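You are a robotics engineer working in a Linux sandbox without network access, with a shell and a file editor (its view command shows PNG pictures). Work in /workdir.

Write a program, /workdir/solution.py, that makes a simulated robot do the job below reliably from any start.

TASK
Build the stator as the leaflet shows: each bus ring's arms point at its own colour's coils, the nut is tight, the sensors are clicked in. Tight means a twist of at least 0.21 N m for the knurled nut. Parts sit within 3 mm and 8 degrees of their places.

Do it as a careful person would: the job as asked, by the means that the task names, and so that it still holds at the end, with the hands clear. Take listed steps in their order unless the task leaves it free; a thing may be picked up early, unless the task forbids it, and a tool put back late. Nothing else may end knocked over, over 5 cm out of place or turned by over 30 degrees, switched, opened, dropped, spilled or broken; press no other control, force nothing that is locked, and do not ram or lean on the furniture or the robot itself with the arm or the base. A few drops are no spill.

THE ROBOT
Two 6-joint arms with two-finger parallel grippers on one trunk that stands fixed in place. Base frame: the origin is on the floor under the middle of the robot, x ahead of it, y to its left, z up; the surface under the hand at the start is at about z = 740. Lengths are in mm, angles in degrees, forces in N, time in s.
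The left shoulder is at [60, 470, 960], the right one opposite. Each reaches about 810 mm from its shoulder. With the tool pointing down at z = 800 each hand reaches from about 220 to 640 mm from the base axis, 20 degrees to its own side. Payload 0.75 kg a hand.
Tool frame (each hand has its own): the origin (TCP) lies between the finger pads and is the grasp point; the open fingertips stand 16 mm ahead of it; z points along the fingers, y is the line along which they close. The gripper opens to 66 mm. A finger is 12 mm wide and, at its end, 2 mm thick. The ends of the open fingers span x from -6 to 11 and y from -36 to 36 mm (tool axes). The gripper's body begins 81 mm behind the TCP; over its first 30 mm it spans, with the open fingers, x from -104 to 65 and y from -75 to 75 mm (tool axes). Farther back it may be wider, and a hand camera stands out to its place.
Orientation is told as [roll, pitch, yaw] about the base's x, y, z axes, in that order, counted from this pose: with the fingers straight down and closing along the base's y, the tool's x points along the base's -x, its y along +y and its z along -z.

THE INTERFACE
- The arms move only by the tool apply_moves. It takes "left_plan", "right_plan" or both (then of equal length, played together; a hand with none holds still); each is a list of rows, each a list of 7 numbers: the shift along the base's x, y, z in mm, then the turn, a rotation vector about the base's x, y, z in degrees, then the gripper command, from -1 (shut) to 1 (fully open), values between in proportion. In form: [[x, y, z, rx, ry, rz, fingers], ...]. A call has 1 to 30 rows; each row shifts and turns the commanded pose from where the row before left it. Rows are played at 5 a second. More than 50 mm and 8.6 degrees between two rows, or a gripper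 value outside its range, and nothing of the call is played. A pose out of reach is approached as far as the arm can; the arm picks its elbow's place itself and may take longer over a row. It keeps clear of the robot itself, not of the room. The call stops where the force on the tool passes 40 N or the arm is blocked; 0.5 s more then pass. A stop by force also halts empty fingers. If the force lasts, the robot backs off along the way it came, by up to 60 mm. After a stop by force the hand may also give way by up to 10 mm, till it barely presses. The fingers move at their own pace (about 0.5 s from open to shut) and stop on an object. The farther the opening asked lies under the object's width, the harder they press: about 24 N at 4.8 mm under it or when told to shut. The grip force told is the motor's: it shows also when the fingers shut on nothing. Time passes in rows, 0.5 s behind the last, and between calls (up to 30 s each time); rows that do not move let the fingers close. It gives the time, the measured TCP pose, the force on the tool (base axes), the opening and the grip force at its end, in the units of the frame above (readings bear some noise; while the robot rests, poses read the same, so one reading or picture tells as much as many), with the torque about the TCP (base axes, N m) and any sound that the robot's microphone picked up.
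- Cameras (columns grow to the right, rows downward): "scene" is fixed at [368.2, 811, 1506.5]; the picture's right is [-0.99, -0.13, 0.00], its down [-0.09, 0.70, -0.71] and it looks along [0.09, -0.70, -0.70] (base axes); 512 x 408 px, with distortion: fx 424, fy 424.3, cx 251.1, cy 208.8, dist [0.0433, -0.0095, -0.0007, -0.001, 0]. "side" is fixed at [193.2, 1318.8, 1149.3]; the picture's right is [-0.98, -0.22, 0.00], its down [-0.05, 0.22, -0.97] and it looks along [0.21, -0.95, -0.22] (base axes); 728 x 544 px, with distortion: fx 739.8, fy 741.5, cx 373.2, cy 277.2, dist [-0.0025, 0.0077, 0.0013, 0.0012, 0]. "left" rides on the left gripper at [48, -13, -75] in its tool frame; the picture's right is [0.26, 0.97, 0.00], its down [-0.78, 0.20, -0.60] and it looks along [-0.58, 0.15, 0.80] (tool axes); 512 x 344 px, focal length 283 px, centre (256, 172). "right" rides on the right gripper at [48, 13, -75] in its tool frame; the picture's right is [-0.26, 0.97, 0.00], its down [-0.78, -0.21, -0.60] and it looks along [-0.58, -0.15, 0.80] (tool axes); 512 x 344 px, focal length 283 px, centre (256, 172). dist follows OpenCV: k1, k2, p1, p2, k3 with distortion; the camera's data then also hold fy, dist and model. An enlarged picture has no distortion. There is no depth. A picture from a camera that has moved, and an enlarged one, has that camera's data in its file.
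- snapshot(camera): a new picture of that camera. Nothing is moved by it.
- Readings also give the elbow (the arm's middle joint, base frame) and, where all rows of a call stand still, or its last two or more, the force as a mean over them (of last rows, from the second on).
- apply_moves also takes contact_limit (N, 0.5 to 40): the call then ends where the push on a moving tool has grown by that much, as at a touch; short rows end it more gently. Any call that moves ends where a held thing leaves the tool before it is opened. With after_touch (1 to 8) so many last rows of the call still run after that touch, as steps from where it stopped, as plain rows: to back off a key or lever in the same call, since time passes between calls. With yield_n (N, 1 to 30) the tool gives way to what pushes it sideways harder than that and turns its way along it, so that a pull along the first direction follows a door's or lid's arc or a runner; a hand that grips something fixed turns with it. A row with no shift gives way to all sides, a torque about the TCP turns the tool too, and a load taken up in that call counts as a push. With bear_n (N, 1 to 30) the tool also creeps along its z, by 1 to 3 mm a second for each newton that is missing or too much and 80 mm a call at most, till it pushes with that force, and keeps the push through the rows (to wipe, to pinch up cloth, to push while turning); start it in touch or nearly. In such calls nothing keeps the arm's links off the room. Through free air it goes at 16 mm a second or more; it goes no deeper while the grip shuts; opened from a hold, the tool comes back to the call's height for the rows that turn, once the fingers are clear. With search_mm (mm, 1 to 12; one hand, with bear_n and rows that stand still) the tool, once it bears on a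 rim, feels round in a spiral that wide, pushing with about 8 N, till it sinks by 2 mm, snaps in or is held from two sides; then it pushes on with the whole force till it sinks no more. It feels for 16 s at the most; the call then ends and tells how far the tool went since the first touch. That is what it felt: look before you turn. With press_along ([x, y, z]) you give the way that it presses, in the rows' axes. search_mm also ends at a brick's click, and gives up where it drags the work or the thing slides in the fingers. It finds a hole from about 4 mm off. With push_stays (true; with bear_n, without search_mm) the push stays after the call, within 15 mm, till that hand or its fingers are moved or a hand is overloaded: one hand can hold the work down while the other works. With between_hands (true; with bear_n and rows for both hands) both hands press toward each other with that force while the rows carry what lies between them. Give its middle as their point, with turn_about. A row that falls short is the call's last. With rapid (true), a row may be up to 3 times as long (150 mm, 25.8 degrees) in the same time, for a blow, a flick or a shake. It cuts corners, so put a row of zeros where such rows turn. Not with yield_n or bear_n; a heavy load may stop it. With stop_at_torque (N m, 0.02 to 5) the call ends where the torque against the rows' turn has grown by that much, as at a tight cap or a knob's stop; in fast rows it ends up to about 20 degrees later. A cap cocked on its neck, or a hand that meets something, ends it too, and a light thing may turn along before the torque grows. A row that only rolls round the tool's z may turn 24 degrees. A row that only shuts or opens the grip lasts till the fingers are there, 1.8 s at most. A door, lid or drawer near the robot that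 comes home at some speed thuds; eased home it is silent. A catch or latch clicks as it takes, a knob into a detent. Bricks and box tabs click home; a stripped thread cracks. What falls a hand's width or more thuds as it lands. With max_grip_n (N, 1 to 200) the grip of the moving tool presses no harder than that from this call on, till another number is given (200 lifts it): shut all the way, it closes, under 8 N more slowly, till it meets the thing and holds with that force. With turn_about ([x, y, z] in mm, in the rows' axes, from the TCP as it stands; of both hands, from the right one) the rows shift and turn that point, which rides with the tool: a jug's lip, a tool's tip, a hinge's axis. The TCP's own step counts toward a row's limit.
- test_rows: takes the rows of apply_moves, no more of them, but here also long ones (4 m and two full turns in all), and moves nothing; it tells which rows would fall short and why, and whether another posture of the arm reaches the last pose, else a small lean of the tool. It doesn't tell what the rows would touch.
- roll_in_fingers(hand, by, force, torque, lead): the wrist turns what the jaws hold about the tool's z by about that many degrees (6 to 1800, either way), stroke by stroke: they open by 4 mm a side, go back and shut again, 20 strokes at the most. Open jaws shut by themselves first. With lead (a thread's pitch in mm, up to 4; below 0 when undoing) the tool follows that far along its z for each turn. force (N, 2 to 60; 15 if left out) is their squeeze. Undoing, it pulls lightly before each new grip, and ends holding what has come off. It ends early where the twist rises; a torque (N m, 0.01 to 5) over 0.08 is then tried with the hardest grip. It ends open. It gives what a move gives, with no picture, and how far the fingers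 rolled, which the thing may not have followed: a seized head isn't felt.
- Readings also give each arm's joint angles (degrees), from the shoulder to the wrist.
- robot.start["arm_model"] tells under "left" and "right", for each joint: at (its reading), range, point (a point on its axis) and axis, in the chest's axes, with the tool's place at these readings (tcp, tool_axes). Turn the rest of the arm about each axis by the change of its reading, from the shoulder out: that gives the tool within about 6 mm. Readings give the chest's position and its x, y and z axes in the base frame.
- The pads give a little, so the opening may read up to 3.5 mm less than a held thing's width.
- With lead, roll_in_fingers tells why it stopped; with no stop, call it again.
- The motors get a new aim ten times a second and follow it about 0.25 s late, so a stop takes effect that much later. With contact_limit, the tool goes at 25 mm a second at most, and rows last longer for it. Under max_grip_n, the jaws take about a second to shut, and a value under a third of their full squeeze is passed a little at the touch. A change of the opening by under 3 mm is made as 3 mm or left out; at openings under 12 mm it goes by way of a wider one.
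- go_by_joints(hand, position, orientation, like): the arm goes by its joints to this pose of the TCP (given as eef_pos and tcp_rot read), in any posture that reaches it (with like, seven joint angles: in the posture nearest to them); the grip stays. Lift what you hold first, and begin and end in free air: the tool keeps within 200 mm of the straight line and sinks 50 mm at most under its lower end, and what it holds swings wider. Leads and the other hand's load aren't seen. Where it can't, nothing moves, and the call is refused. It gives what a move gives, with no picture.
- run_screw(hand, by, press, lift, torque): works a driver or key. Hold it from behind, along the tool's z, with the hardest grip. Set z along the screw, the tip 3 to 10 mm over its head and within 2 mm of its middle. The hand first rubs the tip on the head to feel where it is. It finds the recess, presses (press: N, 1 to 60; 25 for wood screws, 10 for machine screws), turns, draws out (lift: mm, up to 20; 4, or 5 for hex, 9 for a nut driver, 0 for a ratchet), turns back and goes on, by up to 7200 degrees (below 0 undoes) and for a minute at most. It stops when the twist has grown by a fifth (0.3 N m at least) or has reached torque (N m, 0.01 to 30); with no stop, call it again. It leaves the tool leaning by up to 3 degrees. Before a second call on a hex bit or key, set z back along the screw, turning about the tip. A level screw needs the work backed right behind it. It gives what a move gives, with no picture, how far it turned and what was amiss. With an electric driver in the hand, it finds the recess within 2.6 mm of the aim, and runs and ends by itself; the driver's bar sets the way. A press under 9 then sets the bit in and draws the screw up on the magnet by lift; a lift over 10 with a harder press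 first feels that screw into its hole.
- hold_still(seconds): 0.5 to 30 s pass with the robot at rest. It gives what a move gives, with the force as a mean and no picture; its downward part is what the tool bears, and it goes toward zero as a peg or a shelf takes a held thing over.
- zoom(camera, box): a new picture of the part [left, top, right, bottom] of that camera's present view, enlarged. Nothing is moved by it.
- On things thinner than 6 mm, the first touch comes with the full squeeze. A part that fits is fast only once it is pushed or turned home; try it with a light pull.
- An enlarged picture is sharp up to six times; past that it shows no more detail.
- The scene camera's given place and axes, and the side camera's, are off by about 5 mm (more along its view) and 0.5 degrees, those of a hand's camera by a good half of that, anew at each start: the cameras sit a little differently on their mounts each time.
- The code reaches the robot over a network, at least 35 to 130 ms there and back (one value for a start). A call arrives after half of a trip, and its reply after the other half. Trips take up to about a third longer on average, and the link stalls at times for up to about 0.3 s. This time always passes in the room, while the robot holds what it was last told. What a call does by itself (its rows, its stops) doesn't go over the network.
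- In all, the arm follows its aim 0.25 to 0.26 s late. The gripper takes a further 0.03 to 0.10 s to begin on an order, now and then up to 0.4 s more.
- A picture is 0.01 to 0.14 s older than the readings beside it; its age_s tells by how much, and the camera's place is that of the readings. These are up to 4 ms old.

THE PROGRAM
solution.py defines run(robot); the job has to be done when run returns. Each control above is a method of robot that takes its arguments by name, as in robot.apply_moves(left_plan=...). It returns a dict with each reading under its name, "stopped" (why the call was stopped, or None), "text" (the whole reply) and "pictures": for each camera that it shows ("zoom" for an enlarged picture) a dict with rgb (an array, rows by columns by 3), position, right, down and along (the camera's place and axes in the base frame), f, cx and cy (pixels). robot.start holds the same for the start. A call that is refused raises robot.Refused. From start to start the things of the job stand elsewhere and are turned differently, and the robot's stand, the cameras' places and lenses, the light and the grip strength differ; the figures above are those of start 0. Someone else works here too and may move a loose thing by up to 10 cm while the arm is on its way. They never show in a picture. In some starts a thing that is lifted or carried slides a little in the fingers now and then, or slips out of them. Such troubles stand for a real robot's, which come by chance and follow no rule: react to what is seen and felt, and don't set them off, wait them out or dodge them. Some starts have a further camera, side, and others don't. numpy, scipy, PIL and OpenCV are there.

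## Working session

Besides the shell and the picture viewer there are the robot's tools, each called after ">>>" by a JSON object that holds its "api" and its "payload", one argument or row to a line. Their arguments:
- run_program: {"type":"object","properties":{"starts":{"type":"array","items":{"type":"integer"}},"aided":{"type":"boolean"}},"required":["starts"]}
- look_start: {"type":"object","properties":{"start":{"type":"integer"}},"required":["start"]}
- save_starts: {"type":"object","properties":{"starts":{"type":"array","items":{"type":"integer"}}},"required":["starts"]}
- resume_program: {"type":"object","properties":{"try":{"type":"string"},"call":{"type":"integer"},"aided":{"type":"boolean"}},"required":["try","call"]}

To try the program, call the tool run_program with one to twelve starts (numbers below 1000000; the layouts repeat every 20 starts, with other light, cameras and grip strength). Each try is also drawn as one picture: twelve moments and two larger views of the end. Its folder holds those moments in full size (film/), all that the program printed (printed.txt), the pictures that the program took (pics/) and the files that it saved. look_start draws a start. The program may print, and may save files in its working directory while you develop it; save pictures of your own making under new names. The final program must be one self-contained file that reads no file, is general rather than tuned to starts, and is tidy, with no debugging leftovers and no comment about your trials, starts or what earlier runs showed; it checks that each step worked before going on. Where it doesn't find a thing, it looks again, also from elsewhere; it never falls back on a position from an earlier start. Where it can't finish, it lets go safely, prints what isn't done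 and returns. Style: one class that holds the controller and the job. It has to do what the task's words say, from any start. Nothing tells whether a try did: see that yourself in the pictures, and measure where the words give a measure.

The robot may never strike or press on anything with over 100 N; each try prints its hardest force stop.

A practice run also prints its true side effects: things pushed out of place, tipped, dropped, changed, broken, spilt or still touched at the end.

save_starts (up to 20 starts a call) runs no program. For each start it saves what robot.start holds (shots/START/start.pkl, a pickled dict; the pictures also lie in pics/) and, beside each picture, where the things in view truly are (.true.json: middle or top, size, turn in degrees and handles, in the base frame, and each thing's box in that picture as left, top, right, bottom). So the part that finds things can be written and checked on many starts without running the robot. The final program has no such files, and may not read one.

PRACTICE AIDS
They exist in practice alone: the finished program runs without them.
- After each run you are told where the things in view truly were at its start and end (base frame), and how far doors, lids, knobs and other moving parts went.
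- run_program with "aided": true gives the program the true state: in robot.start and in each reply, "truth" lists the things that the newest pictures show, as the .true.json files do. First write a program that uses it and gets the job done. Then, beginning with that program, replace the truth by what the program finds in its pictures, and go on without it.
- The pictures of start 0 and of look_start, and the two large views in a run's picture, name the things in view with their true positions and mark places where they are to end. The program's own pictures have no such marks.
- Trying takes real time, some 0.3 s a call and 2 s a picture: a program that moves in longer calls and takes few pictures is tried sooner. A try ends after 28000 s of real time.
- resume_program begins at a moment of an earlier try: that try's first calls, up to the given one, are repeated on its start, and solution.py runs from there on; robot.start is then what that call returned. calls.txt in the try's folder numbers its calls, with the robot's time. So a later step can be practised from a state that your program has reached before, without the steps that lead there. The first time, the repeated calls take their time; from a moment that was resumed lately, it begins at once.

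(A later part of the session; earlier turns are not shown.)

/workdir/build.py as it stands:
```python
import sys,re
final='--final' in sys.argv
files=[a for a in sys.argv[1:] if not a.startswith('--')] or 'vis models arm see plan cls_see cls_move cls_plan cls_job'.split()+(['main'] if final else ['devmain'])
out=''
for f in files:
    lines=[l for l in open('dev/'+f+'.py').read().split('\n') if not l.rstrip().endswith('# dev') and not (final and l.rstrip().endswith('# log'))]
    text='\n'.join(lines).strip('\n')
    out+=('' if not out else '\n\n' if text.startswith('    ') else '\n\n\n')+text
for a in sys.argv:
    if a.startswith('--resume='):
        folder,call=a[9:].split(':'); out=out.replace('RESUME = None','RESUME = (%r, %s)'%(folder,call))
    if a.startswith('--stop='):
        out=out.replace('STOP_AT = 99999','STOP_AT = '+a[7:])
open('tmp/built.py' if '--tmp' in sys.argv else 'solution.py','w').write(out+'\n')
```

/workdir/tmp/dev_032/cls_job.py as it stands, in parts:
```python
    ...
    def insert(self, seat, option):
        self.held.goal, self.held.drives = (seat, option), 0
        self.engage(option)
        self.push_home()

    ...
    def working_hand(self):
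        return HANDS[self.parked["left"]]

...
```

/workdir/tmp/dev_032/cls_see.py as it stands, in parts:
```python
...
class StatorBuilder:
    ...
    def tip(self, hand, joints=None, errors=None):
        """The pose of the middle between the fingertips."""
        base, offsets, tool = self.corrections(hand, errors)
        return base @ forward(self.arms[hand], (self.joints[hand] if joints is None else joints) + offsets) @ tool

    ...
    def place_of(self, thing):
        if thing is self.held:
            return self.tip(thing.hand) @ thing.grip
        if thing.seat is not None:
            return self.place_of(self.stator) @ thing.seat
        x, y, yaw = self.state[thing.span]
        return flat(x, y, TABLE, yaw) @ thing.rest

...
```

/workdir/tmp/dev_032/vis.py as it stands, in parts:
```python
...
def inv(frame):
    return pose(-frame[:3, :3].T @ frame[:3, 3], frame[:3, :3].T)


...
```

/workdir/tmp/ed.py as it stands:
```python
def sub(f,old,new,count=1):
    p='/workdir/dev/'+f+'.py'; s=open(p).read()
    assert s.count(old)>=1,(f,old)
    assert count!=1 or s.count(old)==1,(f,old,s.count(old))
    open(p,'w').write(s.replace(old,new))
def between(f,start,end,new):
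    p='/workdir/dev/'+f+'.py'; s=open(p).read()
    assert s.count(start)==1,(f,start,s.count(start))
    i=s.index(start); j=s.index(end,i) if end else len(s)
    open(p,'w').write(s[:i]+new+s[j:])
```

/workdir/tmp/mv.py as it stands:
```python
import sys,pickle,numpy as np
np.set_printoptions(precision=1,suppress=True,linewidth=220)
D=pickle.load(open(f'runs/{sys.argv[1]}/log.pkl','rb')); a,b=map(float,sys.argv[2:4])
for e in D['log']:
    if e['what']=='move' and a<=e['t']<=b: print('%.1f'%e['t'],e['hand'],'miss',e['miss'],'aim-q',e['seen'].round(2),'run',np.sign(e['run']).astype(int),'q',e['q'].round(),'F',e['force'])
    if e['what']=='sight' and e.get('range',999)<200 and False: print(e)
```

```bash
cd /workdir && sed -n 1,477p dev/cls_see.py
```

```text
from plan import *  # dev


class StatorBuilder:
    """Drives both arms, keeps track of what lies where, and builds the stator."""

    def __init__(self, robot):
        self.robot = robot
        start = robot.start
        self.arms = {hand: arm_geometry(start["arm_model"][hand], start["chest position"]) for hand in HANDS}
        self.sounds = ""
        self.take(start)
        self.command = dict(self.read)
        self.aim = dict(self.joints)
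        self.opening = {hand: 66.0 for hand in HANDS}
        self.lead = {hand: np.zeros((2, 6)) for hand in HANDS}
        views = {hand: make_view(start["pictures"][hand]) for hand in HANDS}
        self.lenses = {hand: {key: views[hand][key] for key in ("f", "centre", "free")} for hand in HANDS}
        self.told = {hand: inv(self.read[hand]) @ views[hand]["pose"] for hand in HANDS}
        self.mounts = {hand: inv(TIP) @ self.told[hand] for hand in HANDS}
        self.mats = {hand: np.array([125.0, 137.0, 126.0]) for hand in HANDS}
        self.last_sighted = dict(self.joints)
        self.spans = {hand: np.arange(24) + 24 * k for k, hand in enumerate(HANDS)}
        self.state = np.zeros(48)
        self.covariance = np.diag(np.tile(np.r_[ERROR_SPREAD, SLACK_SPREAD], 2) ** 2)
        self.things, self.refuted, self.stator, self.held, self.misses = [], [], None, None, 0
        self.unsearched = self.ground_near((470, 80), 330)
        self.mat_votes, self.pale_votes = np.zeros(MAP_SIZE), np.zeros(MAP_SIZE)
        self.bench, self.backdrop = np.zeros(MAP_SIZE, bool), np.zeros(MAP_SIZE, np.float32)
        self.parked = {hand: True for hand in HANDS}
        self.chance = np.random.default_rng(0)

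    def take(self, reply):
        self.reply = reply
        self.sounds += reply.get("heard") or ""
        turns = {hand: Rotation.from_euler("xyz", reply[hand + "_tcp_rot"], degrees=True) for hand in HANDS}
        self.read = {hand: pose(reply[hand + "_eef_pos"], turns[hand].as_matrix() @ DOWN) for hand in HANDS}
        self.joints = {hand: inverse(self.arms[hand], self.read[hand]) for hand in HANDS}

    # ---- Where the hands and the things truly are: one filter for the arms' errors and the things' places.

    def corrections(self, hand, errors=None):
        errors = self.state[self.spans[hand]] if errors is None else errors
        shoulder = self.arms[hand][0]
        return (pose(shoulder + errors[6:9], errors[9:12]) @ pose(-shoulder), errors[:6] + errors[18:],
                TIP @ pose(errors[12:15], errors[15:18]))

    def tip(self, hand, joints=None, errors=None):
        """The pose of the middle between the fingertips."""
        base, offsets, tool = self.corrections(hand, errors)
        return base @ forward(self.arms[hand], (self.joints[hand] if joints is None else joints) + offsets) @ tool

    def joints_for(self, hand, tip):
        base, offsets, tool = self.corrections(hand)
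        return inverse(self.arms[hand], inv(base) @ tip @ inv(tool)) - offsets

    def camera(self, view, errors=None):
        return self.tip(view["hand"], view["joints"], errors) @ self.mounts[view["hand"]]

    def place_of(self, thing):
        if thing is self.held:
            return self.tip(thing.hand) @ thing.grip
        if thing.seat is not None:
            return self.place_of(self.stator) @ thing.seat
        x, y, yaw = self.state[thing.span]
        return flat(x, y, TABLE, yaw) @ thing.rest

    def middle_of(self, thing):
        return carry(self.place_of(thing), MIDDLES[thing.kind])

    def add_thing(self, kind, colour, place, rest):
        thing = SimpleNamespace(number=len(self.state), kind=kind, colour=colour, seat=None, goal=None, match=0.0,
                                doubtful=False, failures=0.0, drives=0, span=len(self.state) + np.arange(3))
        self.state, self.covariance = np.pad(self.state, (0, 3)), np.pad(self.covariance, (0, 3))
        self.things.append(thing)
        self.set_place(thing, place, rest)
        return thing

    def set_place(self, thing, place, rest, spread=8.0):
        """Enters where a thing lies. Without a rest, it has tumbled and may lean anyhow."""
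        thing.tumbled = rest is None
        thing.rest = pose(-np.r_[place[:2, 3], TABLE]) @ place if thing.tumbled else rest
        ground = place @ inv(thing.rest)
        self.state[thing.span] = [*ground[:2, 3], yaw_of(ground)]
        self.covariance[thing.span] = self.covariance[:, thing.span] = 0
        self.covariance[thing.span, thing.span] = spread ** 2

    def expect(self, view, thing):
        """A thing's pose in a view, its covariance, and how that pose goes with the filter's state."""
        span, place = self.spans[view["hand"]], self.place_of(thing)
        frame = inv(self.camera(view)) @ place
        rates = np.zeros((6, len(self.state)))
        for index, nudge in zip(span[:18], np.eye(24)):
            rates[:, index] = offset(frame, inv(self.camera(view, self.state[span] + 0.1 * nudge)) @ place) / 0.1
        rates[:, span[18:]] = rates[:, span[:6]]
        ground = place @ inv(thing.rest)
        for index, nudge in zip(thing.span, (pose((0.1, 0, 0)) @ ground, pose((0, 0.1, 0)) @ ground,
                                             ground @ flat(0, 0, 0, 0.1))):
            rates[:, index] = offset(place, nudge @ thing.rest) / 0.1
        own = SHAPE_SPREAD * (1 if thing is self.stator else [1.5, 1.5, 2, 5, 5, 5]) + 4 * thing.tumbled
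        return frame, rates @ self.covariance @ rates.T + np.diag(own ** 2), rates

    def shape_of(self, thing):
        parts = [moved(part.seat, SHAPES[part.kind]) for part in self.things if part.seat is not None]
        return join(SHAPES["stator"], *parts) if thing.kind == "stator" else SHAPES[thing.kind]

    def sight(self, view, thing):
        """Fits a known thing in a view and learns from it. Gives how well it matched, 0 if not at all."""
        frame, spread, rates = self.expect(view, thing)
        shape = self.shape_of(thing)
        doubt = np.sqrt(np.trace(spread[:3, :3])) * view["f"] / max(np.linalg.norm(frame[:3, 3]), 50)
        guess = slide_search(view, shape, frame, 4 + 2.5 * doubt)[1]
        fit = marked(view, thing.kind, fit_edges(view, shape, guess, 4 * spread, anchor=frame))
        change, weight = offset(frame, fit["pose"]), np.linalg.inv(spread)
        self.note("sight", view, thing, fit, change, change @ weight @ change)  # log
        if fit["match"] < GOOD_MATCH[thing.kind] or fit["count"] < 25 or change @ weight @ change > 60:
            return 0.0
        gain = self.covariance @ rates.T @ weight
        self.state = self.state + gain @ change
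        self.covariance = self.covariance - gain @ (spread - np.linalg.inv(fit["info"] / 4 + weight)) @ gain.T
        if thing.tumbled:
            self.set_place(thing, self.camera(view) @ fit["pose"], None, 2.0)
        view["seen"].append(thing)
        thing.match = fit["match"]
        return fit["match"]

    # ---- Looking

    def picture(self, hand):
        view = make_view(self.robot.snapshot(camera=hand)["pictures"][hand])
        self.joints[hand] = inverse(self.arms[hand], view["pose"] @ inv(self.told[hand]))
        view.update(hand=hand, joints=self.joints[hand], opening=self.reply[hand + "_opening"], seen=[])
        return view

    def prepare(self, view):
        """Masks the fingers, sorts the colours, and lets the filter forget the slack of the last posture."""
        hand = view["hand"]
        for hull in finger_hulls(view["opening"]):
            view["free"][silhouette(view, carry(inv(self.mounts[hand]), hull), 4)] = 0
        pixels = np.argwhere(view["free"][::4, ::4])[:, ::-1] * 4.0
        ground = on_level(view, self.camera(view), pixels, TABLE)
        bare = (np.abs(ground[:, :2] - (465, 100)) < (175, 450)).all(1) | self.bench[cells(ground)]
        bare &= self.heights()[cells(ground)] < 1
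        if self.stator:
            bare &= np.linalg.norm(ground - self.place_of(self.stator)[:3, 3], axis=1) > 150
        if bare.sum() > 300:
            self.mats[hand] = np.median(lookup(view["image"], pixels[bare]), 0)
        view["paint"] = paint(view, self.mats[hand])
        slack = self.spans[hand][18:]
        kept = np.exp(-np.abs(view["joints"] - self.last_sighted[hand]).max() / 12)
        self.state[slack] *= kept
        self.covariance[slack] *= kept
        self.covariance[:, slack] *= kept
        self.covariance[slack, slack] += (1 - kept ** 2) * SLACK_SPREAD ** 2
        self.last_sighted[hand] = view["joints"]
        return view

    def calibrate_mount(self, hand, views):
        """Finds the camera's true place from where it sees the hand's own fingertips."""
        guess, shifts = inv(self.mounts[hand]), []
        for view in views:
            outline = finger_outline(view["opening"])
            tries = [slide_search(view, outline, raised(guess, depth), 50) for depth in range(-18, 19, 2)]
            fit = fit_edges(view, outline, max(tries, key=lambda one: one[0])[1], [8, 8, 8, 0.3, 0.3, 0.3], anchor=guess)
            shifts.append((fit["match"], offset(fit["pose"], guess)[:3]))
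            del view["layers"]
        best = sorted(shifts, key=lambda shift: -shift[0])[:3]
        self.note("mount", hand, shifts)  # log
        self.mounts[hand] = pose(np.median([shift for _, shift in best], 0)) @ self.mounts[hand]

    def best_pose(self, view, kind, spot, rests):
        """Tries these ways for a part to rest on the bench near a spot. Gives score, colour, place and rest."""
        camera, shape, results = self.camera(view), SHAPES[kind], []
        pixel, height = project(view, carry(inv(camera), spot)), 1 + self.doubt(view["hand"])
        reach = (30 if kind == "holder" else 14) * view["f"] / np.linalg.norm(spot - camera[:3, 3])
        widths = (6, 4, *SHARP) if reach > 20 else SHARP
        for rest in rests:
            x, y, _ = on_level(view, camera, pixel, TABLE + 0.7 * carry(rest, CORES[kind])[:, 2].max())
            tries = [slide_search(view, shape, inv(camera) @ flat(x, y, TABLE, yaw) @ rest, reach)
                     for yaw in range(0, PERIODS[kind] if rest[2, 2] > 0.9 else 360, 15)]
            turn = np.kron(np.eye(2), rest[:3, :3])
            spread = turn.T @ np.diag(np.square([6, 6, height, 0.7, 0.7, 10])) @ turn
            for _, frame in sorted(tries, key=lambda one: -one[0] - marks(view, kind, one[1]))[:3]:
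                fit = fit_edges(view, shape, inv(camera) @ rested(camera, frame, rest), spread, widths)
                results.append((*likeness(view, kind, fit, True), rested(camera, fit["pose"], rest), rest))
        return max(results, key=lambda result: result[0])

    def tumbled_pose(self, view, kind, spot):
        """Like best_pose, for a part that may have fallen anyhow, also onto other things."""
        camera, shape, results = self.camera(view), SHAPES[kind], []
        pixel, half = project(view, carry(inv(camera), spot)), 4 + MIDDLES[kind].max() / 2
        ray = np.array([on_level(view, camera, pixel, TABLE + level) for level in np.arange(90 + half, half - 1, -3)])
        itself = [thing for thing in self.loose() if np.linalg.norm(self.middle_of(thing) - ray, axis=1).min() < 20]
        support = grown(self.heights(*itself), 6)
        under = support[cells(ray)] + TABLE + half + 0.1 >= ray[:, 2]
        middle = ray[np.argmax(under & (ray[:, 2] < camera[2, 3] - 30))]
        reach, sight = 18 * view["f"] / np.linalg.norm(middle - camera[:3, 3]), middle - camera[:3, 3]
        tries = [slide_search(view, shape, inv(camera) @ flat(*middle, yaw) @ lean, reach)
                 for lean in LEANS[kind] for yaw in range(0, 360, 18)]
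        for _, frame in sorted(tries, key=lambda one: -one[0])[:30]:
            for _ in range(2):
                fit = fit_edges(view, shape, frame, [5, 5, 5, 10, 10, 10], SHARP)
                frame = fit["pose"]
            (score, colour), place = likeness(view, kind, fit, False), camera @ frame
            sunk = max(TABLE - carry(place, CORNERS[kind])[:, 2].min(), 0)
            rise = sunk - max(clearance(support, place[None], CORNERS[kind])[0], 0)
            results.append((score - ODD_PENALTY - abs(rise) / 100, colour, pose(sight * rise / sight[2]) @ place, None))
        return max(results, key=lambda result: result[0])

    def doubt(self, hand):
        """How far the height of a hand may be off."""
        span, joints = self.spans[hand], self.last_sighted[hand]
        rates = [self.tip(hand, joints, self.state[span] + nudge)[2, 3] for nudge in np.eye(24)]
        rates = np.array(rates) - self.tip(hand, joints)[2, 3]
        return float(np.sqrt(rates @ self.covariance[np.ix_(span, span)] @ rates))

    def find_stator(self, view):
        camera, shape, best = self.camera(view), SHAPES["stator"], {"match": 0.0}
        for x, y in disc_centres(view, camera, 91, TABLE + 10):
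            tries = [slide_search(view, shape, inv(camera) @ flat(x, y, TABLE, yaw), 12) for yaw in range(0, 30, 5)]
            frame = max(tries, key=lambda one: one[0])[1]
            fit = fit_edges(view, shape, frame, [8, 8, 8, 2, 2, 5], widths=(5, 4, 3, 2, 1.4, 1, 0.7))
            if fit["count"] > 250 and fit["match"] > best["match"]:
                best = fit
        if best["match"] < 0.4:
            return
        tab = np.array([[x, y, 12.8] for x in (97, 123) for y in (-52, -20, 20, 52)])
        frames = [best["pose"] @ flat(0, 0, 0, 30 * k) for k in range(12)]
        pixels = np.array([project(view, carry(frame, tab)) for frame in frames])
        colours = lookup(view["paint"].astype(np.float32), pixels.round())
        votes = np.where(is_free(view, pixels), 1.0 * (colours == PAINTS.index("pale"))
                         - (colours == PAINTS.index("mat")), 0).sum(1)
        frame = frames[np.argmax(votes)]
        self.note("stator", view, best, votes)  # log
        if votes.max() >= 3 and votes.max() >= np.sort(votes)[-2] + 2:
            place = rested(camera, frame, UPRIGHT)
            if self.stator:
                self.set_place(self.stator, place, UPRIGHT)
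            else:
                self.stator = self.add_thing("stator", None, place, UPRIGHT)
            self.sight(view, self.stator)

    def outline(self, view, thing, margin=3):
        return silhouette(view, carry(inv(self.camera(view)) @ self.place_of(thing), CORNERS[thing.kind]), margin)

    def check_grip(self, view):
        """Measures how the held part sits in the fingers, and hides it from further searches."""
        thing, to_camera = self.held, inv(self.mounts[view["hand"]])
        turn = np.kron(np.eye(2), thing.grip[:3, :3])
        spread, fits = turn.T @ np.diag(np.square([4, 1, 4, 2, 10, 5])) @ turn, []
        for tilt in (0, -12, 12):
            frame = to_camera @ pose(turn=(0, tilt, 0)) @ thing.grip
            guess = slide_search(view, SHAPES[thing.kind], frame, 15)[1]
            fits.append(marked(view, thing.kind, fit_edges(view, SHAPES[thing.kind], guess, spread, anchor=frame)))
        fit = max(fits, key=lambda one: one["match"] - 0.05 * (one is not fits[0]))
        self.note("grip", view, thing, fit, offset(thing.grip, inv(to_camera) @ fit["pose"]))  # log
        if fit["match"] > GOOD_MATCH[thing.kind] - 0.1:
            thing.grip = inv(to_camera) @ fit["pose"]
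            view["seen"].append(thing)
        view["free"][self.outline(view, thing, 4)] = 0
        view.pop("layers", None)

    def check_stator(self, view):
        if self.stator:
            frame = inv(self.camera(view)) @ self.place_of(self.stator)
            if len(edge_points(view, SHAPES["stator"], frame)[0]) > 80 and self.sight(view, self.stator):
                return
        self.find_stator(view)

    def check_pockets(self, view, holder):
        """Looks for the white dots of sensors that stand in the holder."""
        for along in (-36, 0, 36):
            place = self.place_of(holder) @ flat(along, 0, 0, 90) @ POCKET
            if any(np.linalg.norm((self.place_of(thing) - place)[:2, 3]) < 12 for thing in self.loose()):
                continue
            frame = inv(self.camera(view)) @ place
            shown, inside, _, _ = appearance(view, "sensor", frame)
            dot = silhouette(view, carry(frame, np.c_[ngon(4, 8), np.full(8, 33.9)]))
            if shown > 0.7:  # log
                self.note("pocket", view, along, inside["dark"], paint_shares(view, dot))  # log
            if shown > 0.7 and inside["dark"] > 0.6 and 0.12 < paint_shares(view, dot)["pale"] < 0.7:
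                self.sight(view, self.add_thing("sensor", None, place, POCKET))

    def take_stock(self, view):
        """Checks the things that a view should show, and adds those that it shows besides."""
        camera = self.camera(view)
        known, unmatched = np.zeros(view["free"].shape, bool), []
        for thing in self.things:
            if thing is self.stator or thing.seat is not None:
                known |= self.outline(view, thing)
        for thing in [thing for thing in self.things if thing.seat is None and thing not in (self.stator, self.held)]:
            shown, inside, _, _ = appearance(view, thing.kind, inv(camera) @ self.place_of(thing))
            match = self.sight(view, thing) if shown > 0.5 else None
            if match == 0 and shown > 0.7 and inside["mat"] > 0.6:
                self.forget(thing)
            elif match == 0 and np.linalg.norm(self.middle_of(thing) - camera[:3, 3]) < 300:
                unmatched.append(thing)
            elif match and match < SURE_MATCH and shown > 0.7 and thing.kind == "coil":
                self.discover(view, ["coil"], self.middle_of(thing))
            if match and thing.kind == "holder":
                self.check_pockets(view, thing)
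            if shown > 0 and match != 0:
                known |= self.outline(view, thing)
        for colour in ("red", "yellow", "blue", "pale", "dark"):
            for spot, area in patches(view, camera, colour, known):
                kinds = [kind for kind, (colours, low, high) in LOOKS.items() if colour in colours and low < area < high]
                if kinds:
                    self.discover(view, kinds, spot)
        for holder, sensor in product([thing for thing in self.things if thing.kind == "holder"], self.loose("sensor")):
            x, y, _ = np.abs((inv(self.place_of(holder)) @ self.place_of(sensor))[:3, 3])
            astray = sensor is not self.held and sensor.rest is not POCKET and not sensor.tumbled
            if x < 50 and y < 17 and astray and sensor in self.things:
                self.things.remove(sensor)
        for thing in unmatched:
            if thing in self.things and self.surplus(thing.kind, thing.colour) > 0:
                self.forget(thing)
        view["known"] = known

    def discover(self, view, kinds, spot, fallen=False):
        """Enters the part that lies at a spot, in place of any that was thought to lie there and fits worse."""
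        found = [(kind, *self.best_pose(view, kind, spot, (RESTS if fallen else USUAL_RESTS)[kind])) for kind in kinds]
        if fallen and found[0][1] < SURE_MATCH - ODD_PENALTY:
            found.append((kinds[0], *self.tumbled_pose(view, kinds[0], spot)))
        kind, score, colour, place, rest = max(found, key=lambda one: one[1])
        self.note("discover", view, spot, found)  # log
        colour, middle = colour if kind in ("coil", "ring") else None, carry(place, MIDDLES[kind])
        near = [thing for thing in self.things if thing not in (self.stator, self.held)
                and np.linalg.norm(self.middle_of(thing) - middle) < (26 if rest is None and thing.seat is None else 18)
                and (rest is not None or (thing.kind, thing.colour) == (kind, colour))]
        doubtful = fallen and score < SURE_MATCH and np.linalg.norm((place - self.camera(view))[:3, 3]) > 220
        rivals = [thing.match + 0.03 if thing.kind == kind and apart(kind, place, self.place_of(thing)) > 3 else np.inf
                  for thing in near if thing in view["seen"]]
        if any(thing.seat is not None for thing in near) or score < max([0.3 if doubtful else 0.42] + rivals):
            return
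        self.things = [thing for thing in self.things if thing not in near]
        thing = self.add_thing(kind, colour, place, rest)
        thing.doubtful = doubtful
        if self.sight(view, thing) and kind == "holder":
            self.check_pockets(view, thing)

    def hunt(self, view):
        """Looks for the missing parts by their colours, however and on whatever they lie."""
        camera = self.camera(view)
        for kind, colour in self.missing():
            for shade in [colour] if colour else LOOKS.get(kind, [()])[0]:
                known = np.zeros(view["free"].shape, bool)
                for thing in self.things:
                    if thing is self.stator:
                        for piece in STATOR_PIECES.get(shade, []):
                            known |= silhouette(view, carry(inv(camera) @ self.place_of(thing), piece), 2)
                    elif shade in ([thing.colour] if thing.colour else LOOKS[thing.kind][0]):
                        known |= self.outline(view, thing, 2)
                spots = [spot for spot, area in patches(view, camera, shade, known, whole=shade == "dark")
                         if 0.6 * LOOKS[kind][1] < area < 1.3 * LOOKS[kind][2] and self.backdrop[cells(spot)] < 40
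                         and sum(np.linalg.norm(spot[:2] - other) < 25 for other in self.refuted) < 3]
                for spot in spots[:3]:
                    if (kind, colour) in self.missing():
                        self.discover(view, [kind], spot, fallen=True)

    def chart(self, view):
        """Maps the bench mat and the leaflet or wall that rises behind it. What seemed a part off the mat is none."""
        view["free"][view["known"]] = 0
        for votes, colour in ((self.mat_votes, "mat"), (self.pale_votes, "pale")):
            share, shown = from_above(view, self.camera(view), np.float32(view["paint"] == PAINTS.index(colour)), TABLE)
            votes += share * shown
        mat = (self.mat_votes > 0.7).astype(np.uint8)
        tall = cv2.morphologyEx(np.uint8(self.pale_votes > 3 * self.mat_votes + 0.5), cv2.MORPH_CLOSE, np.ones((9, 9)))
        tall = cv2.morphologyEx(tall, cv2.MORPH_OPEN, np.ones((20, 40)))
        behind = np.maximum.accumulate((tall > 0) & (np.cumsum(mat, 0) > 60), 0)
        self.backdrop = np.minimum(2.2 * CELL * np.cumsum(behind, 0), 300).astype(np.float32)
        mat = cv2.morphologyEx(mat, cv2.MORPH_OPEN, np.ones((5, 5)))
        astray = np.pad((grown(mat, 40) == 0)[1:-1, 1:-1], 1, constant_values=True) | (self.backdrop > 40)
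        if self.stator:
            astray &= np.linalg.norm(MAP_POINTS - self.place_of(self.stator)[:2, 3], axis=2) > 135
        for thing in self.loose():
            if thing is not self.held and thing.match < SURE_MATCH and astray[cells(self.middle_of(thing))]:
                self.things.remove(thing)
        mat[(self.heights() > 0) & (PLATFORM == 0)] = 1
        self.bench = (cv2.morphologyEx(mat, cv2.MORPH_CLOSE, np.ones((40, 40))) > 0) & ~behind

    def study(self, view, hunt=False):
        self.prepare(view)
        if self.held:
            self.check_grip(view)
        self.check_stator(view)
        if hunt:
            self.hunt(view)
        self.take_stock(view)
        self.note("view", view)  # log
        return view

    def look(self, hand):
        return self.study(self.picture(hand))

    def outlooks(self, hand):
        """Poses for looking over the bench, each with the ground that it shows."""
        view = dict(self.lenses[hand], free=self.lenses[hand]["free"].copy())
        for hull in finger_hulls(66):
            view["free"][silhouette(view, carry(inv(self.mounts[hand]), hull), 4)] = 0
        view["free"] = cv2.erode(view["free"], np.ones((35, 35)), borderValue=0)
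        ground = np.dstack([MAP_POINTS, np.full(MAP_SIZE, TABLE)])[::10, ::10]
        side = 1 if hand == "right" else -1
        for heading, out, turn, pitch in product(range(-30, 76, 15), (260, 340, 420, 490), (-45, 0, 45), (-18, 0)):
            x, y, _ = self.arms[hand][0] + rot((0, 0, side * heading)) @ (out, 0, 0)
            tip = tool_pose((x, y, TABLE + 200), side * heading + turn, pitch)
            if x > 200 and np.isfinite(self.strain(hand, tip)):
                seen = carry(inv(tip @ self.mounts[hand]), ground)
                yield hand, tip, is_free(view, project(view, seen)) & (seen[..., 2] > 0) & (np.linalg.norm(seen, axis=2) < 460)

    def scan(self, hands=HANDS):
        """Takes the picture that shows most of the unsearched ground, and strikes that ground off."""
        hand, tip, shown = max((outlook for hand in hands for outlook in self.outlooks(hand)),
                               key=lambda one: self.unsearched[one[2]].sum() * (0.85 if self.parked[one[0]] else 1))
        self.unsearched[shown] *= 0.08
        self.opening[hand] = 66.0
        self.travel(hand, tip, 30.0)
        return self.picture(hand)

    def ground_near(self, middle, spread):
        within = (self.ranges(SPOTS).min(0) < 740) & (SPOTS[..., 0] > BENCH_EDGE)
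        return np.exp(-0.5 * ((SPOTS - middle) ** 2).sum(2) / spread ** 2) * within

    def suspect(self, spot):
        """Makes the search go on round a spot, and from there outward."""
        near, far = (self.ground_near(spot[:2], spread) for spread in (90, 400))
        self.unsearched = 0.3 * self.unsearched + near + 0.01 * far

    def forget(self, thing):
        """Gives up knowing where a thing lies."""
        if not thing.doubtful:
            self.suspect(self.middle_of(thing))
        self.things.remove(thing)

    def ranges(self, spots):
        """How far these spots lie from each shoulder."""
        return np.array([np.linalg.norm(spots - self.arms[hand][0][:2], axis=-1) for hand in HANDS])

    def surplus(self, kind, colour):
        """How many more things of a kind are known than the job takes."""
        return sum((thing.kind, thing.colour) == (kind, colour) for thing in self.things) - NEEDED.get((kind, colour), 1)

    def missing(self):
        return [sort for sort in NEEDED if self.surplus(*sort) < 0]

    def survey(self):
        """Looks over the whole bench with both hands' cameras."""
        for hand in HANDS:
            self.go_to(hand, inverse(self.arms[hand], tool_pose(PARK[hand], 0)))
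        views = [self.scan([hand]) for hand in HANDS for _ in range(4)]
        for hand in HANDS:
            self.calibrate_mount(hand, [view for view in views if view["hand"] == hand])
        for view in sorted(views, key=lambda view: -len(disc_centres(view, self.camera(view), 91, TABLE + 10))):
            self.chart(self.study(view))
        if self.missing():
            self.search()

    def inspect(self, thing):
        """Looks at a part anew from close by, each time from another side."""
        middle, points = self.middle_of(thing), np.vstack([BODY, finger_points(66)])
        tips = np.array([tool_pose(middle, yaw, pitch) @ pose((0, 0, -60))
                         for yaw in range(0, 360, 30) for pitch in range(-30, 46, 15)])
        costs = np.array([self.strain(hand, tips) for hand in HANDS]) + self.chance.random((2, len(tips))) + tips[:, 2, 2]
        costs[:, clearance(grown(self.heights(), 14), tips, points) < 12] = np.inf
        side, best = np.unravel_index(np.argmin(costs), costs.shape)
        self.forget(thing)
        self.refuted.append(middle[:2])
        if np.isfinite(costs.min()):
            self.opening[HANDS[side]] = 66.0
            self.travel(HANDS[side], tips[best], 25.0)
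            self.discover(self.look(HANDS[side]), [thing.kind], middle, fallen=True)

    def search(self):
        """Looks over the likeliest ground, picture by picture, until nothing is missing."""
        for _ in range(10):
            self.chart(self.study(self.scan(), hunt=True))
            if not self.missing():
                break
```

```bash
cd /workdir && grep -n -A14 "^RESTS\|^UPRIGHT\|^USUAL_RESTS" dev/models.py dev/see.py | cut -c1-200 | head -50; grep -n "TROUBLE\|tooth\|drag\|way \|WAY" runs/032_start94/out.txt | head -12 | cut -c1-220; echo; grep -n "TROUBLE\|tooth\|drag\|way \|WAY" runs/032_start100/out.txt | head -14| cut -c1-260
```

```text
dev/models.py:87:UPRIGHT, POCKET = np.eye(4), pose((0, 0, 3))
dev/models.py-88-OTHER_UPS = {"coil": [(0.26, -0.966, 0), (-1, 0, 0), (1, 0, 0)], "washer": [(1, 0, 0)], "nut": [(1, 0, 0), (0, 0, -1)],
dev/models.py-89-             "sensor": [(-1, 0, 0.035), (0, 1, 0.04)]}
dev/models.py:90:RESTS = {kind: [UPRIGHT] + [resting(kind, up) for up in OTHER_UPS.get(kind, [])] for kind in SHAPES}
dev/models.py:91:USUAL_RESTS = {kind: rests if kind == "sensor" else rests[:1] for kind, rests in RESTS.items()}
dev/models.py-92-SPHERE, MERIDIAN = directions(110), np.c_[ngon(1, 24)[:13, 1], np.zeros(13), ngon(1, 24)[:13, 0]]
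dev/models.py-93-LEANS = {kind: [leaning(kind, up) for up in ups] for kind, ups in (
dev/models.py-94-    ("coil", SPHERE[SPHERE[:, 2] > -0.05]), ("ring", SPHERE[SPHERE[:, 2] > 0.6]), ("washer", MERIDIAN[:7]),
dev/models.py-95-    ("nut", MERIDIAN), ("sensor", SPHERE[SPHERE[:, 0] > -0.05]))}
dev/models.py-96-STATOR_PIECES = {"pale": [CORNERS["stator"][(CORNERS["stator"][:, 0] > 93) & (CORNERS["stator"][:, 2] < 13)]],
dev/models.py-97-                 "dark": [CORNERS["stator"][np.hypot(*CORNERS["stator"][:, :2].T) < 93]]
dev/models.py-98-                 + [np.array([*product((103, 121), (y - 11, y + 11), (13, SOCKET_TOP))]) for y in (-40, 0, 40)]}
dev/models.py-99-RING_ARMS = np.array([*product((*range(-48, -28, 4), *range(32, 52, 4)), (-3.5, 3.5), [5.7])])
dev/models.py-100-SENSOR_DOT = np.c_[np.vstack([ngon(1.2, 4), ngon(4.7, 8)]), np.full(12, 33.9)]
dev/models.py-101-PERIODS = {"stator": 360, "coil": 360, "ring": 180, "washer": 15, "nut": 15, "sensor": 180, "holder": 180}
dev/models.py-102-LOOKS = {"coil": (("red", "yellow", "blue"), 150, 2600), "ring": (("red", "yellow", "blue"), 700, 3200),
dev/models.py-103-         "washer": (("pale",), 600, 2800), "nut": (("yellow",), 250, 1500),
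dev/models.py-104-         "sensor": (("dark",), 110, 1500), "holder": (("dark",), 1500, 8500)}
dev/models.py-105-
45:  28.2     way [315 170] ['yellow coil#4', 'blue ring#5', 'red coil#7', 'yellow coil#8']
55:  77.6     way [315 170] ['yellow coil#4', 'blue ring#5', 'red coil#7']
64: 100.5     way [315 170] ['yellow coil#4', 'blue ring#5']
74: 112.2     way [315 170] ['blue ring#5', 'yellow coil#23']
86: 137.5     way [315 170] ['blue ring#5']
96: 171.9     way [315 170] []
99: 177.2     tooth 29.5 0 [ 0.7 -0.3 -0.5 -0.2  0.1 -0. ] [ -37.    55.5   70.8  -11.5   24.1 -149.8]
100: 189.3   TROUBLE stopped in row 28 (left hand): the force on the tool passed its limit at 40 N (the readings are from after the stop); the commanded pose is now the measured one
103: 197.4     way [315  60] []
106: 203.8     tooth 20.8 1 [ 1.2 -0.6  1.  -0.3 -0.1  0.2] [-36.3  42.8  92.2  -3.9  22.8  20.5]
107: 209.5     drag 5 [-7.3 -1.3  0.8  0.8  1.5  0.2] [9.0, -10.5, 0.5] 24.8 [-37.3  43.2  88.3   4.9  52.4  12.4]
573:1227.4   TROUBLE the part has shifted in the fingers

46:  26.2     way [345 160] ['yellow coil#2', 'blue ring#8']
56:  70.0     way [345 160] ['blue ring#8']
66:  88.5     way [345 160] []
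69:  99.3     tooth 45.5 0 [-1.3  0.9  0.3  0.2  0.1 -0.2] [-51.   53.2  83.9  87.3  18.1  71.8]
70: 108.8     drag 9 [ 2.7  7.1 -2.5  0.9  0.9  0.8] [15.0, -5.3, -0.9] 25.5 [-48.6  49.5  76.4  -1.5  58.3 153.4]
74: 111.6     way [285  20] []
80: 121.1   TROUBLE stopped in row 3 (left hand): the force on the tool passed its limit at 45 N (the readings are from after the stop); the commanded pose is now the measured one
```

```bash
cd /workdir && sed -n 60,100p runs/032_start100/out.txt | cut -c1-220; python3 tmp/mv.py 032_start100 99 125; grep -n "" runs/032_start100/calls.txt 2>/dev/null | sed -n 60,85p | cut -c1-200; ls runs/032_start100
```

```text
  74.9   view 11 left tip [526.7 201.1 784.9] seen 2 missing []
  79.7     shut left blue ring#8 52 50.7 [-0.6 -1.   0.  -0.1 -0.2  0.3]
  81.9     grip 12 blue ring#8 0.79 263 [-0.3  0.   0.3  0.2  0.4  0.2]
  81.9   view 12 left tip [559.3 223.5 765.6] seen 1 missing []
  85.6     down blue ring#8 1 [-0.4  0.2  0.9  0.   0.1 -0. ]
  88.5 call 50
  88.5     way [345 160] []
  95.3     sight 13 stator#0 0.81 784 [ 1.2  0.5 -0.1  0.1 -0.4 -0.2] 3
  95.3   view 13 left tip [465.7  76.6 800.3] seen 1 missing []
  99.3     tooth 45.5 0 [-1.3  0.9  0.3  0.2  0.1 -0.2] [-51.   53.2  83.9  87.3  18.1  71.8]
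 108.8     drag 9 [ 2.7  7.1 -2.5  0.9  0.9  0.8] [15.0, -5.3, -0.9] 25.5 [-48.6  49.5  76.4  -1.5  58.3 153.4]
 111.6     sight 14 stator#0 0.80 669 [-2.6 -0.6  0.8 -0.   0.2  1.2] 1
 111.6   view 14 left tip [367.4 122.8 812.4] seen 1 missing []
 111.6 call 63
 111.6     way [285  20] []
 116.6     sight 15 stator#0 0.79 929 [-0.5 -1.5 -0.7 -0.3 -0.   0.2] 2
 116.6     pocket 15 -36 0.29 {'other': 1.0}
 116.6     pocket 15 0 0.40 {'other': 1.0}
 116.6     pocket 15 36 0.43 {'other': 1.0}
 116.6   view 15 left tip [415.6 190.8 801.7] seen 2 missing []
 121.1   TROUBLE stopped in row 3 (left hand): the force on the tool passed its limit at 45 N (the readings are from after the stop); the commanded pose is now the measured one
 128.2   view 16 left tip [243.5 285.4 941.9] seen 4 missing []
 128.2 call 73
 128.2 HOP red coil#1 [317. 301. 740.] left cost 0.00 grasp 5 42 56 tilt 0 -> ('seat', array([ 61., -16.,  14.]))
 132.8     sight 17 red coil#1 0.79 225 [-0.1  0.3  0.   0.4  0.2 -0.1] 1
 132.8   view 17 left tip [317.9 302.1 792.4] seen 3 missing []
 137.2     shut left red coil#1 42 41.1 [-0.8  0.1  0.6  0.2  0.1 -0.1]
 143.5     grip 18 red coil#1 0.64 266 [-0.1 -0.7  0.6 -0.6  0.7 -0.2]
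 143.5     sight 18 stator#0 0.80 578 [-0.   0.4  0.3 -0.   0.  -0.1] 1
 143.5   view 18 left tip [370.1 124.1 804.5] seen 7 missing []
 145.8     aligned red coil#1 [-0.5  0.5 -0.4 -0.1  0.2 -0.2]
 146.7     press 38.8 5 0 -3.3 [-0.1  0.9 -3.3 -0.1 -0.  -0. ] [3.1, -3.6, 3.7]
 147.9     press 24.5 4 0 -3.1 [-0.1  0.8 -3.1  0.3  0.2  0.1] [-4.5, 7.4, 2.8]
 148.9     press 13.8 5 0 0.5 [-0.2  0.7  0.5  0.3  0.1  0.1] [2.1, -2.2, 11.4]
 151.8     sight 19 stator#0 0.72 850 [-0.1  0.3  0.7  0.1  0.  -0. ] 3
 151.8   view 19 left tip [369.6 123.6 796.7] seen 4 missing [('coil', 'red')]
 151.8     seated 19 red coil#1 0.70 241 [-0.3  0.1  0.1  0.4 -0.1  0.3] 0.58
 151.8 call 90
 151.8 HOP red coil#7 [424. 257. 740.] left cost 0.00 grasp 5 42 56 tilt 0 -> ('seat', array([61., 16., 14.]))
 154.8     discover 20 [402. 345.] coil yellow 0.66
 154.8     sight 20 red coil#7 0.79 226 [-0.7  0.9  0.2 -0.5  0.1 -0. ] 5
99.3 left miss [-1.3  0.9  0.3  0.2  0.1 -0.2] aim-q [ 0.   0.1 -1.4 -0.1  0.   0.2] run [ 1  1 -1 -1 -1  1] q [-51.  53.  84.  87.  18.  72.] F [-6.5, 7.5, 4.2]
108.8 left miss [ 2.7  7.1 -2.5  0.9  0.9  0.8] aim-q [-0.9 -0.6 -0.9 -0.1 -0.8  0.3] run [ 1  1 -1 -1  1  1] q [-49.  49.  76.  -1.  58. 153.] F [15.0, -5.3, -0.9]
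111.6 left miss [-1.  -1.5  1.  -0.2 -0.1 -0.2] aim-q [ 0.2 -1.8 -1.3 -0.1  0.5  0.2] run [ 1 -1 -1  1  1 -1] q [-49.  45.  74.  -2.  65. 153.] F [-0.6, 0.6, -5.5]
116.6 left miss [ 0.7 -1.5 -1.3  0.  -0.4 -0.7] aim-q [ 0.2 -1.6  0.  -0.3 -0.2 -0.4] run [ 1 -1  1 -1 -1 -1] q [-22.  38. 108. -79.  39. 127.] F [8.9, -3.2, -6.9]
118.4 left miss [ 0.8  0.1  1.  -0.2 -0.4 -0.2] aim-q [-0.3  0.1 -1.2  0.  -0.2 -0.4] run [-1  1 -1 -1 -1  1] q [-24.  41. 106. -83.  37. 129.] F [-6.4, 4.2, 3.6]
123.7 left miss [ 0.6 -1.2  0.8 -0.1 -0.1  0.1] aim-q [-0.1 -1.4 -1.1  0.1  0.5 -0.2] run [-1 -1 -1  1  1 -1] q [-25.  36. 105. -77.  37. 120.] F [1.6, -1.9, -6.6]
60:60 109.5 s apply_moves
61:61 110.5 s apply_moves
62:62 111.6 s apply_moves
63:63 111.7 s snapshot
64:64 116.6 s apply_moves
65:65 116.6 s snapshot
66:66 118.4 s apply_moves
67:67 119.6 s apply_moves
68:68 120.3 s go_by_joints
69:69 121.1 s go_by_joints
70:70 122.5 s apply_moves
71:71 123.7 s apply_moves
72:72 128.2 s apply_moves
73:73 128.2 s snapshot
74:74 132.8 s apply_moves
75:75 132.8 s snapshot
76:76 135.0 s apply_moves
77:77 135.8 s apply_moves
78:78 137.2 s apply_moves
79:79 138.2 s apply_moves
80:80 143.5 s apply_moves
81:81 143.6 s snapshot
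82:82 145.0 s apply_moves
83:83 145.8 s apply_moves
84:84 146.7 s apply_moves
85:85 147.9 s apply_moves
calls.txt
film
film.png
log.pkl
out.txt
pics
printed.txt
solution.py
```

```bash
cd /workdir && cat tmp/pv.py; python3 tmp/pv.py 3 032_start100:13 032_start100:14 032_start100:15 032_start100:16 032_start94:14 032_start94:15; sed -n 94,108p runs/032_start94/out.txt | cut -c1-200
```

```text
import sys
from tum import *
# pv.py cols run:n run:n ...
mont([picfile(a.split(':')[0],int(a.split(':')[1])) for a in sys.argv[2:]],int(sys.argv[1]),'tmp/v.png')
 168.9     down blue ring#5 1 [-0.2  0.2  0.9 -0.  -0.   0.1]
 171.9 call 85
 171.9     way [315 170] []
 174.4     sight 18 stator#0 0.76 935 [-0.3  0.4  0.   0.1 -0.1 -0.1] 2
 174.4   view 18 left tip [520.9 108.8 810.4] seen 1 missing []
 177.2     tooth 29.5 0 [ 0.7 -0.3 -0.5 -0.2  0.1 -0. ] [ -37.    55.5   70.8  -11.5   24.1 -149.8]
 189.3   TROUBLE stopped in row 28 (left hand): the force on the tool passed its limit at 40 N (the readings are from after the stop); the commanded pose is now the measured one
 197.4   view 19 left tip [300.2 231.9 938.6] seen 5 missing []
 197.4 call 100
 197.4     way [315  60] []
 200.4     sight 20 stator#0 0.69 1049 [-0.2 -0.1  0.2 -0.2 -0.1  0.1] 3
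 200.4   view 20 left tip [450.  181.7 810.8] seen 2 missing []
 203.8     tooth 20.8 1 [ 1.2 -0.6  1.  -0.3 -0.1  0.2] [-36.3  42.8  92.2  -3.9  22.8  20.5]
 209.5     drag 5 [-7.3 -1.3  0.8  0.8  1.5  0.2] [9.0, -10.5, 0.5] 24.8 [-37.3  43.2  88.3   4.9  52.4  12.4]
 212.6     sight 21 stator#0 0.72 1209 [-3.5 -5.9  0.3 -0.1  0.   4.5] 3
```

View /workdir/tmp/v.png

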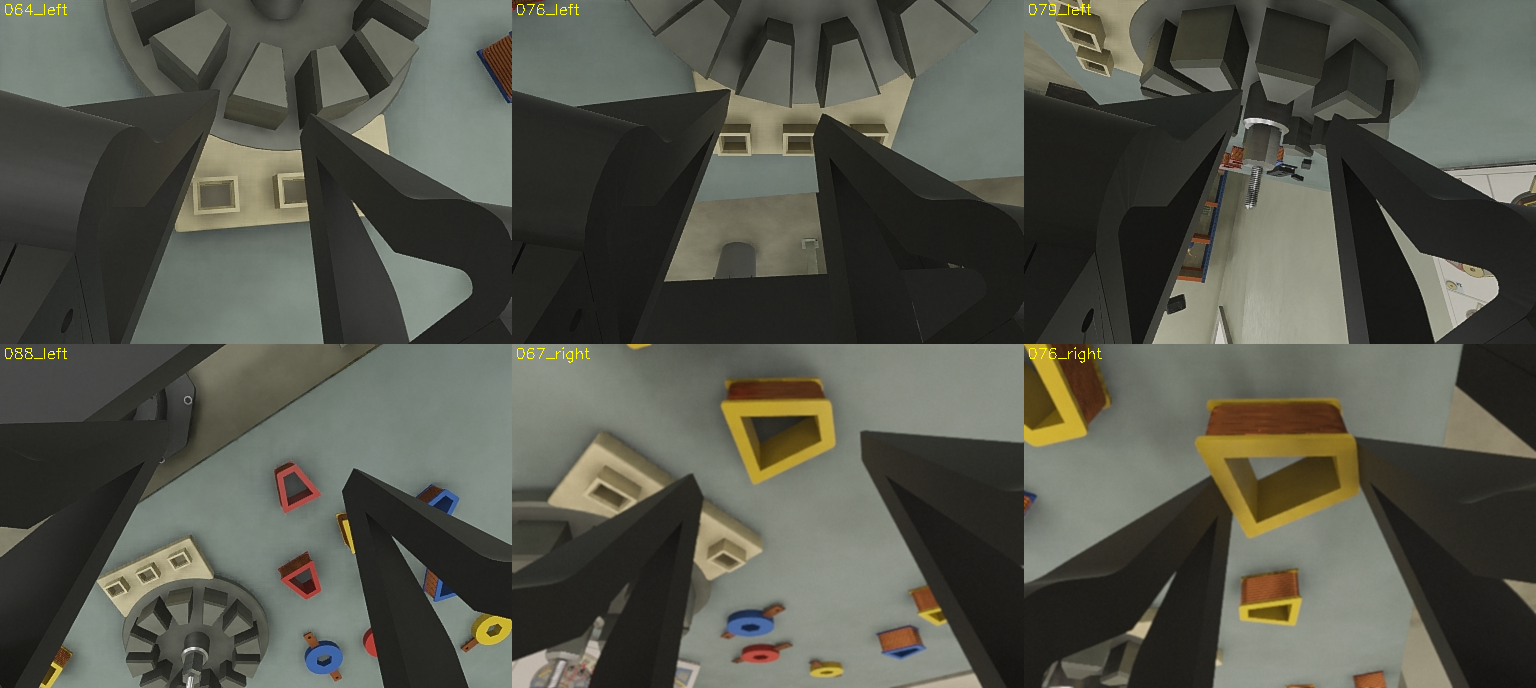

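```bash
cd /workdir && cat dev/devmain.py | cut -c1-220; head -c 1500 runs/032_start100/printed.txt
```

```text
import pickle, time, traceback
np.set_printoptions(precision=1, suppress=True, linewidth=200)


def name(t):
    return f"{t.colour or ''} {t.kind}#{(t.number - 48) // 3}".strip()


class Dev(StatorBuilder):
    pics = 0
    calls = 2
    def picture(self, hand):
        view = super().picture(hand)
        self.pics += 1
        view["n"] = self.pics
        return view

    def note(self, what, *a):
        L = self.__dict__.setdefault("log", [])
        t = "%6.1f" % self.reply["clock"]
        if what == "view":
            v = a[0]
            L.append(dict(what=what, n=v["n"], hand=v["hand"], camera=self.camera(v), opening=v["opening"], mount=self.mounts[v["hand"]], mat=self.mats[v["hand"]],
                          things=[(x.kind, x.colour, self.place_of(x), x in v["seen"], x.seat is not None, x is self.held) for x in self.things]))
            print(t, "  view", v["n"], v["hand"], "tip", self.tip(v["hand"], v["joints"])[:3, 3], "seen", len(v["seen"]), "missing", self.missing())
        elif what == "move":
            L.append(dict(what=what, t=self.reply["clock"], hand=a[0], miss=a[1], seen=a[2], run=a[3], lead=a[4], learn=a[5], rows=a[6], q=self.joints[a[0]], force=self.reply[a[0] + "_ft_force"], torque=self.reply[a[0] +
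        elif what == "sight":
            v, x, fit, change, chi = a
            L.append(dict(what=what, n=v["n"], kind=x.kind, number=x.number, match=fit["match"], count=fit["count"], change=change, chi=chi, range=np.linalg.norm(fit["pose"][:3, 3])))
            if np.linalg.norm(fit["pose"][:3, 3]) < (230 if x.kind == "stator" else 165):
                print(t, "    sight", v["n"], name(x), "%.2f" % fit["match"], fit["count"], change, "%.0f" % chi)
        elif what == "discover":
            v, spot, found = a
            if max(f[1] for f in found) > 0.3 or found[-1][4] is None:
                print(t, "    discover", v["n"], spot[:2].round(), *["%s %s %.2f%s" % (f[0], f[2], f[1], "" if f[4] is not None else " tumbled %s up %s" % (f[3][:3, 3].round(), f[3][2, :3])) for f in found])
        elif what in ("grip", "seated"):
            print(t, "   ", what, a[0]["n"], name(a[1]), "%.2f" % a[2]["match"], a[2]["count"], a[3], *["%.2f" % x for x in a[4:]])
        elif what == "stator":
            print(t, "    stator", a[0]["n"], "%.2f" % a[1]["match"], a[2])
        elif what == "pocket":
            print(t, "    pocket", a[0]["n"], a[1], "%.2f" % a[2], {k: round(float(x), 2) for k, x in a[3].items() if x > 0.05})
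        elif what == "mount":
            print(t, "    mount", a[0], [(round(m, 2), s.round(1).tolist()) for m, s in a[1]])
        elif what == "hop":
            h = a[0]; tip = self.place_of(h.thing) @ GRASPS[h.thing.kind][h.index].pose
            print(t, "HOP", name(h.thing), self.place_of(h.thing)[:3, 3].round(), h.hand, "cost %.2f" % h.cost, "grasp", h.index, GRASPS[h.thing.kind][h.index].width, GRASPS[h.thing.kind][h.index].opening, "tilt %.0f" % 
                  "->", ("seat", h.seat[0][:3, 3].round()) if h.seat else None if h.place is None else (h.place[:3, 3].round(), "up %.1f" % h.place[2, 2]))
        else:
            print(t, "  " + what.upper() if what == "trouble" else "    " + what, *[name(x) if isinstance(x, SimpleNamespace) else [name(y) for y in x] if what == "way" and isinstance(x, list) else round(x, 1) if isinsta

    def take(self, reply):
        super().take(reply)
        extra = {k: v for k, v in reply.items() if v and not k.startswith(("left", "right", "chest", "text", "pictures", "clock", "stopped", "stops so", "arm_model", "truth"))}
        if extra:
            print("%6.1f" % reply["clock"], "  EXTRA", str(extra)[:200])

    def advance(self, *a):
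        keep = {k: v for k, v in self.__dict__.items() if k not in ("robot", "reply", "log", "moments") + MAPS}
        self.moments[self.robot.calls] = pickle.dumps(keep)
        print("%6.1f" % self.reply["clock"], "call", self.robot.calls)
        if self.robot.calls > STOP_AT:
            raise SystemExit
        return super().advance(*a)

    def survey(self):
        if not RESUME:
            return super().survey()

    def dump(self):
        steps = [seat for *_, seats in STEPS for seat in seats]
        pickle.dump(dict(log=self.log, moments=self.moments, maps={k: getattr(self, k).astype(np.float16 if "votes" in k else getattr(self, k).dtype) for k in MAPS}), open("log.pkl", "wb"))


MAPS = ("mat_votes", "pale_votes", "bench", "backdrop")
RESUME = None
STOP_AT = 99999


class Counting:
    def __init__(self, robot):
        self.inner, self.calls = robot, 0

    def __getattr__(self, name):
        thing = getattr(self.inner, name)
        if name in ("start", "Refused"):
            return thing
        def call(**options):
            self.calls += 1
            return thing(**options)
        return call


def revive(folder, call):
    D = pickle.load(open("/workdir/runs/" + folder + "/log.pkl", "rb"))
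    B = Dev.__new__(Dev)
    B.sounds, B.refuted, B.chance, B.misses = "", [], np.random.default_rng(0), 0
    B.unsearched = np.ones(SPOTS.shape[:2])
    B.__dict__.update(pickle.loads(D["moments"][call]))
    B.__dict__.update({k: v.astype(float) if "votes" in k else v for k, v in D["maps"].items()})
    seats = [seat for *_, seats in STEPS for seat in seats]
    for thing in B.things:
        for k, v in dict(tumbled=False, match=0.7, drives=0, doubtful=False).items():
            thing.__dict__.setdefault(k, v)
        if np.ndim(thing.failures) and len(thing.failures) != len(GRASPS[thing.kind]):
            thing.failures = 0.0
        if thing.seat is not None:
            thing.seat = next((seat for seat in seats if np.allclose(seat, thing.seat)), thing.seat)
        if np.allclose(thing.rest, POCKET):
            thing.rest = POCKET
    return B


def run(robot):
    import sys, io
    real, sys.stdout = sys.stdout, io.StringIO()
    try:
        go(robot)
    finally:
        text, sys.stdout = sys.stdout.getvalue(), real
        open("out.txt", "w").write(text)
        lines = text.split("\n")
        print("\n".join([l[:110] for l in lines if "TROUBLE" in l][:4] + [l[:200] for l in lines[-6:] if not l[:6].strip()[:1].isdigit()]))


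def go(robot):
    if RESUME:
        B = revive(*RESUME)
        B.robot = Counting(robot)
        B.robot.calls = RESUME[1]
        B.take(robot.start)
    else:
        B = Dev(Counting(robot))
    B.log, B.moments = [], {}
    try:
        B.build()
    except SystemExit:
        pass
    except BaseException:
        print(traceback.format_exc())
    finally:
        B.dump()
    print("END seated", sum(t.seat is not None for t in B.things), "pics", B.pics, "cpu %.0f" % time.process_time())
 121.1   TROUBLE stopped in row 3 (left hand): the force on the tool passed its limit at 45 N (the readings ar
The stator is built.
END seated 20 pics 114 cpu 176
```

```bash
cd /workdir && python3 - <<'E'
import sys; sys.path.insert(0,'tmp')
from ed import *
sub('devmain','''        if extra:
''','''        if reply.get("stopped") and hasattr(self, "things"):
            hand = self.working_hand()
            print("%6.1f" % reply["clock"], "  STOP", hand, "tip", self.tip(hand)[:3, 3], "F", reply[hand + "_ft_force"], "T", reply[hand + "_torque"], "q", self.joints[hand], "open", reply[hand + "_opening"],
                  "in stator", self.stator and (inv(self.place_of(self.stator)) @ self.tip(hand))[:3, 3])
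        if extra:
''')
E
python3 build.py --resume=032_start100:63 --stop=66
```

```text
(no output)
```

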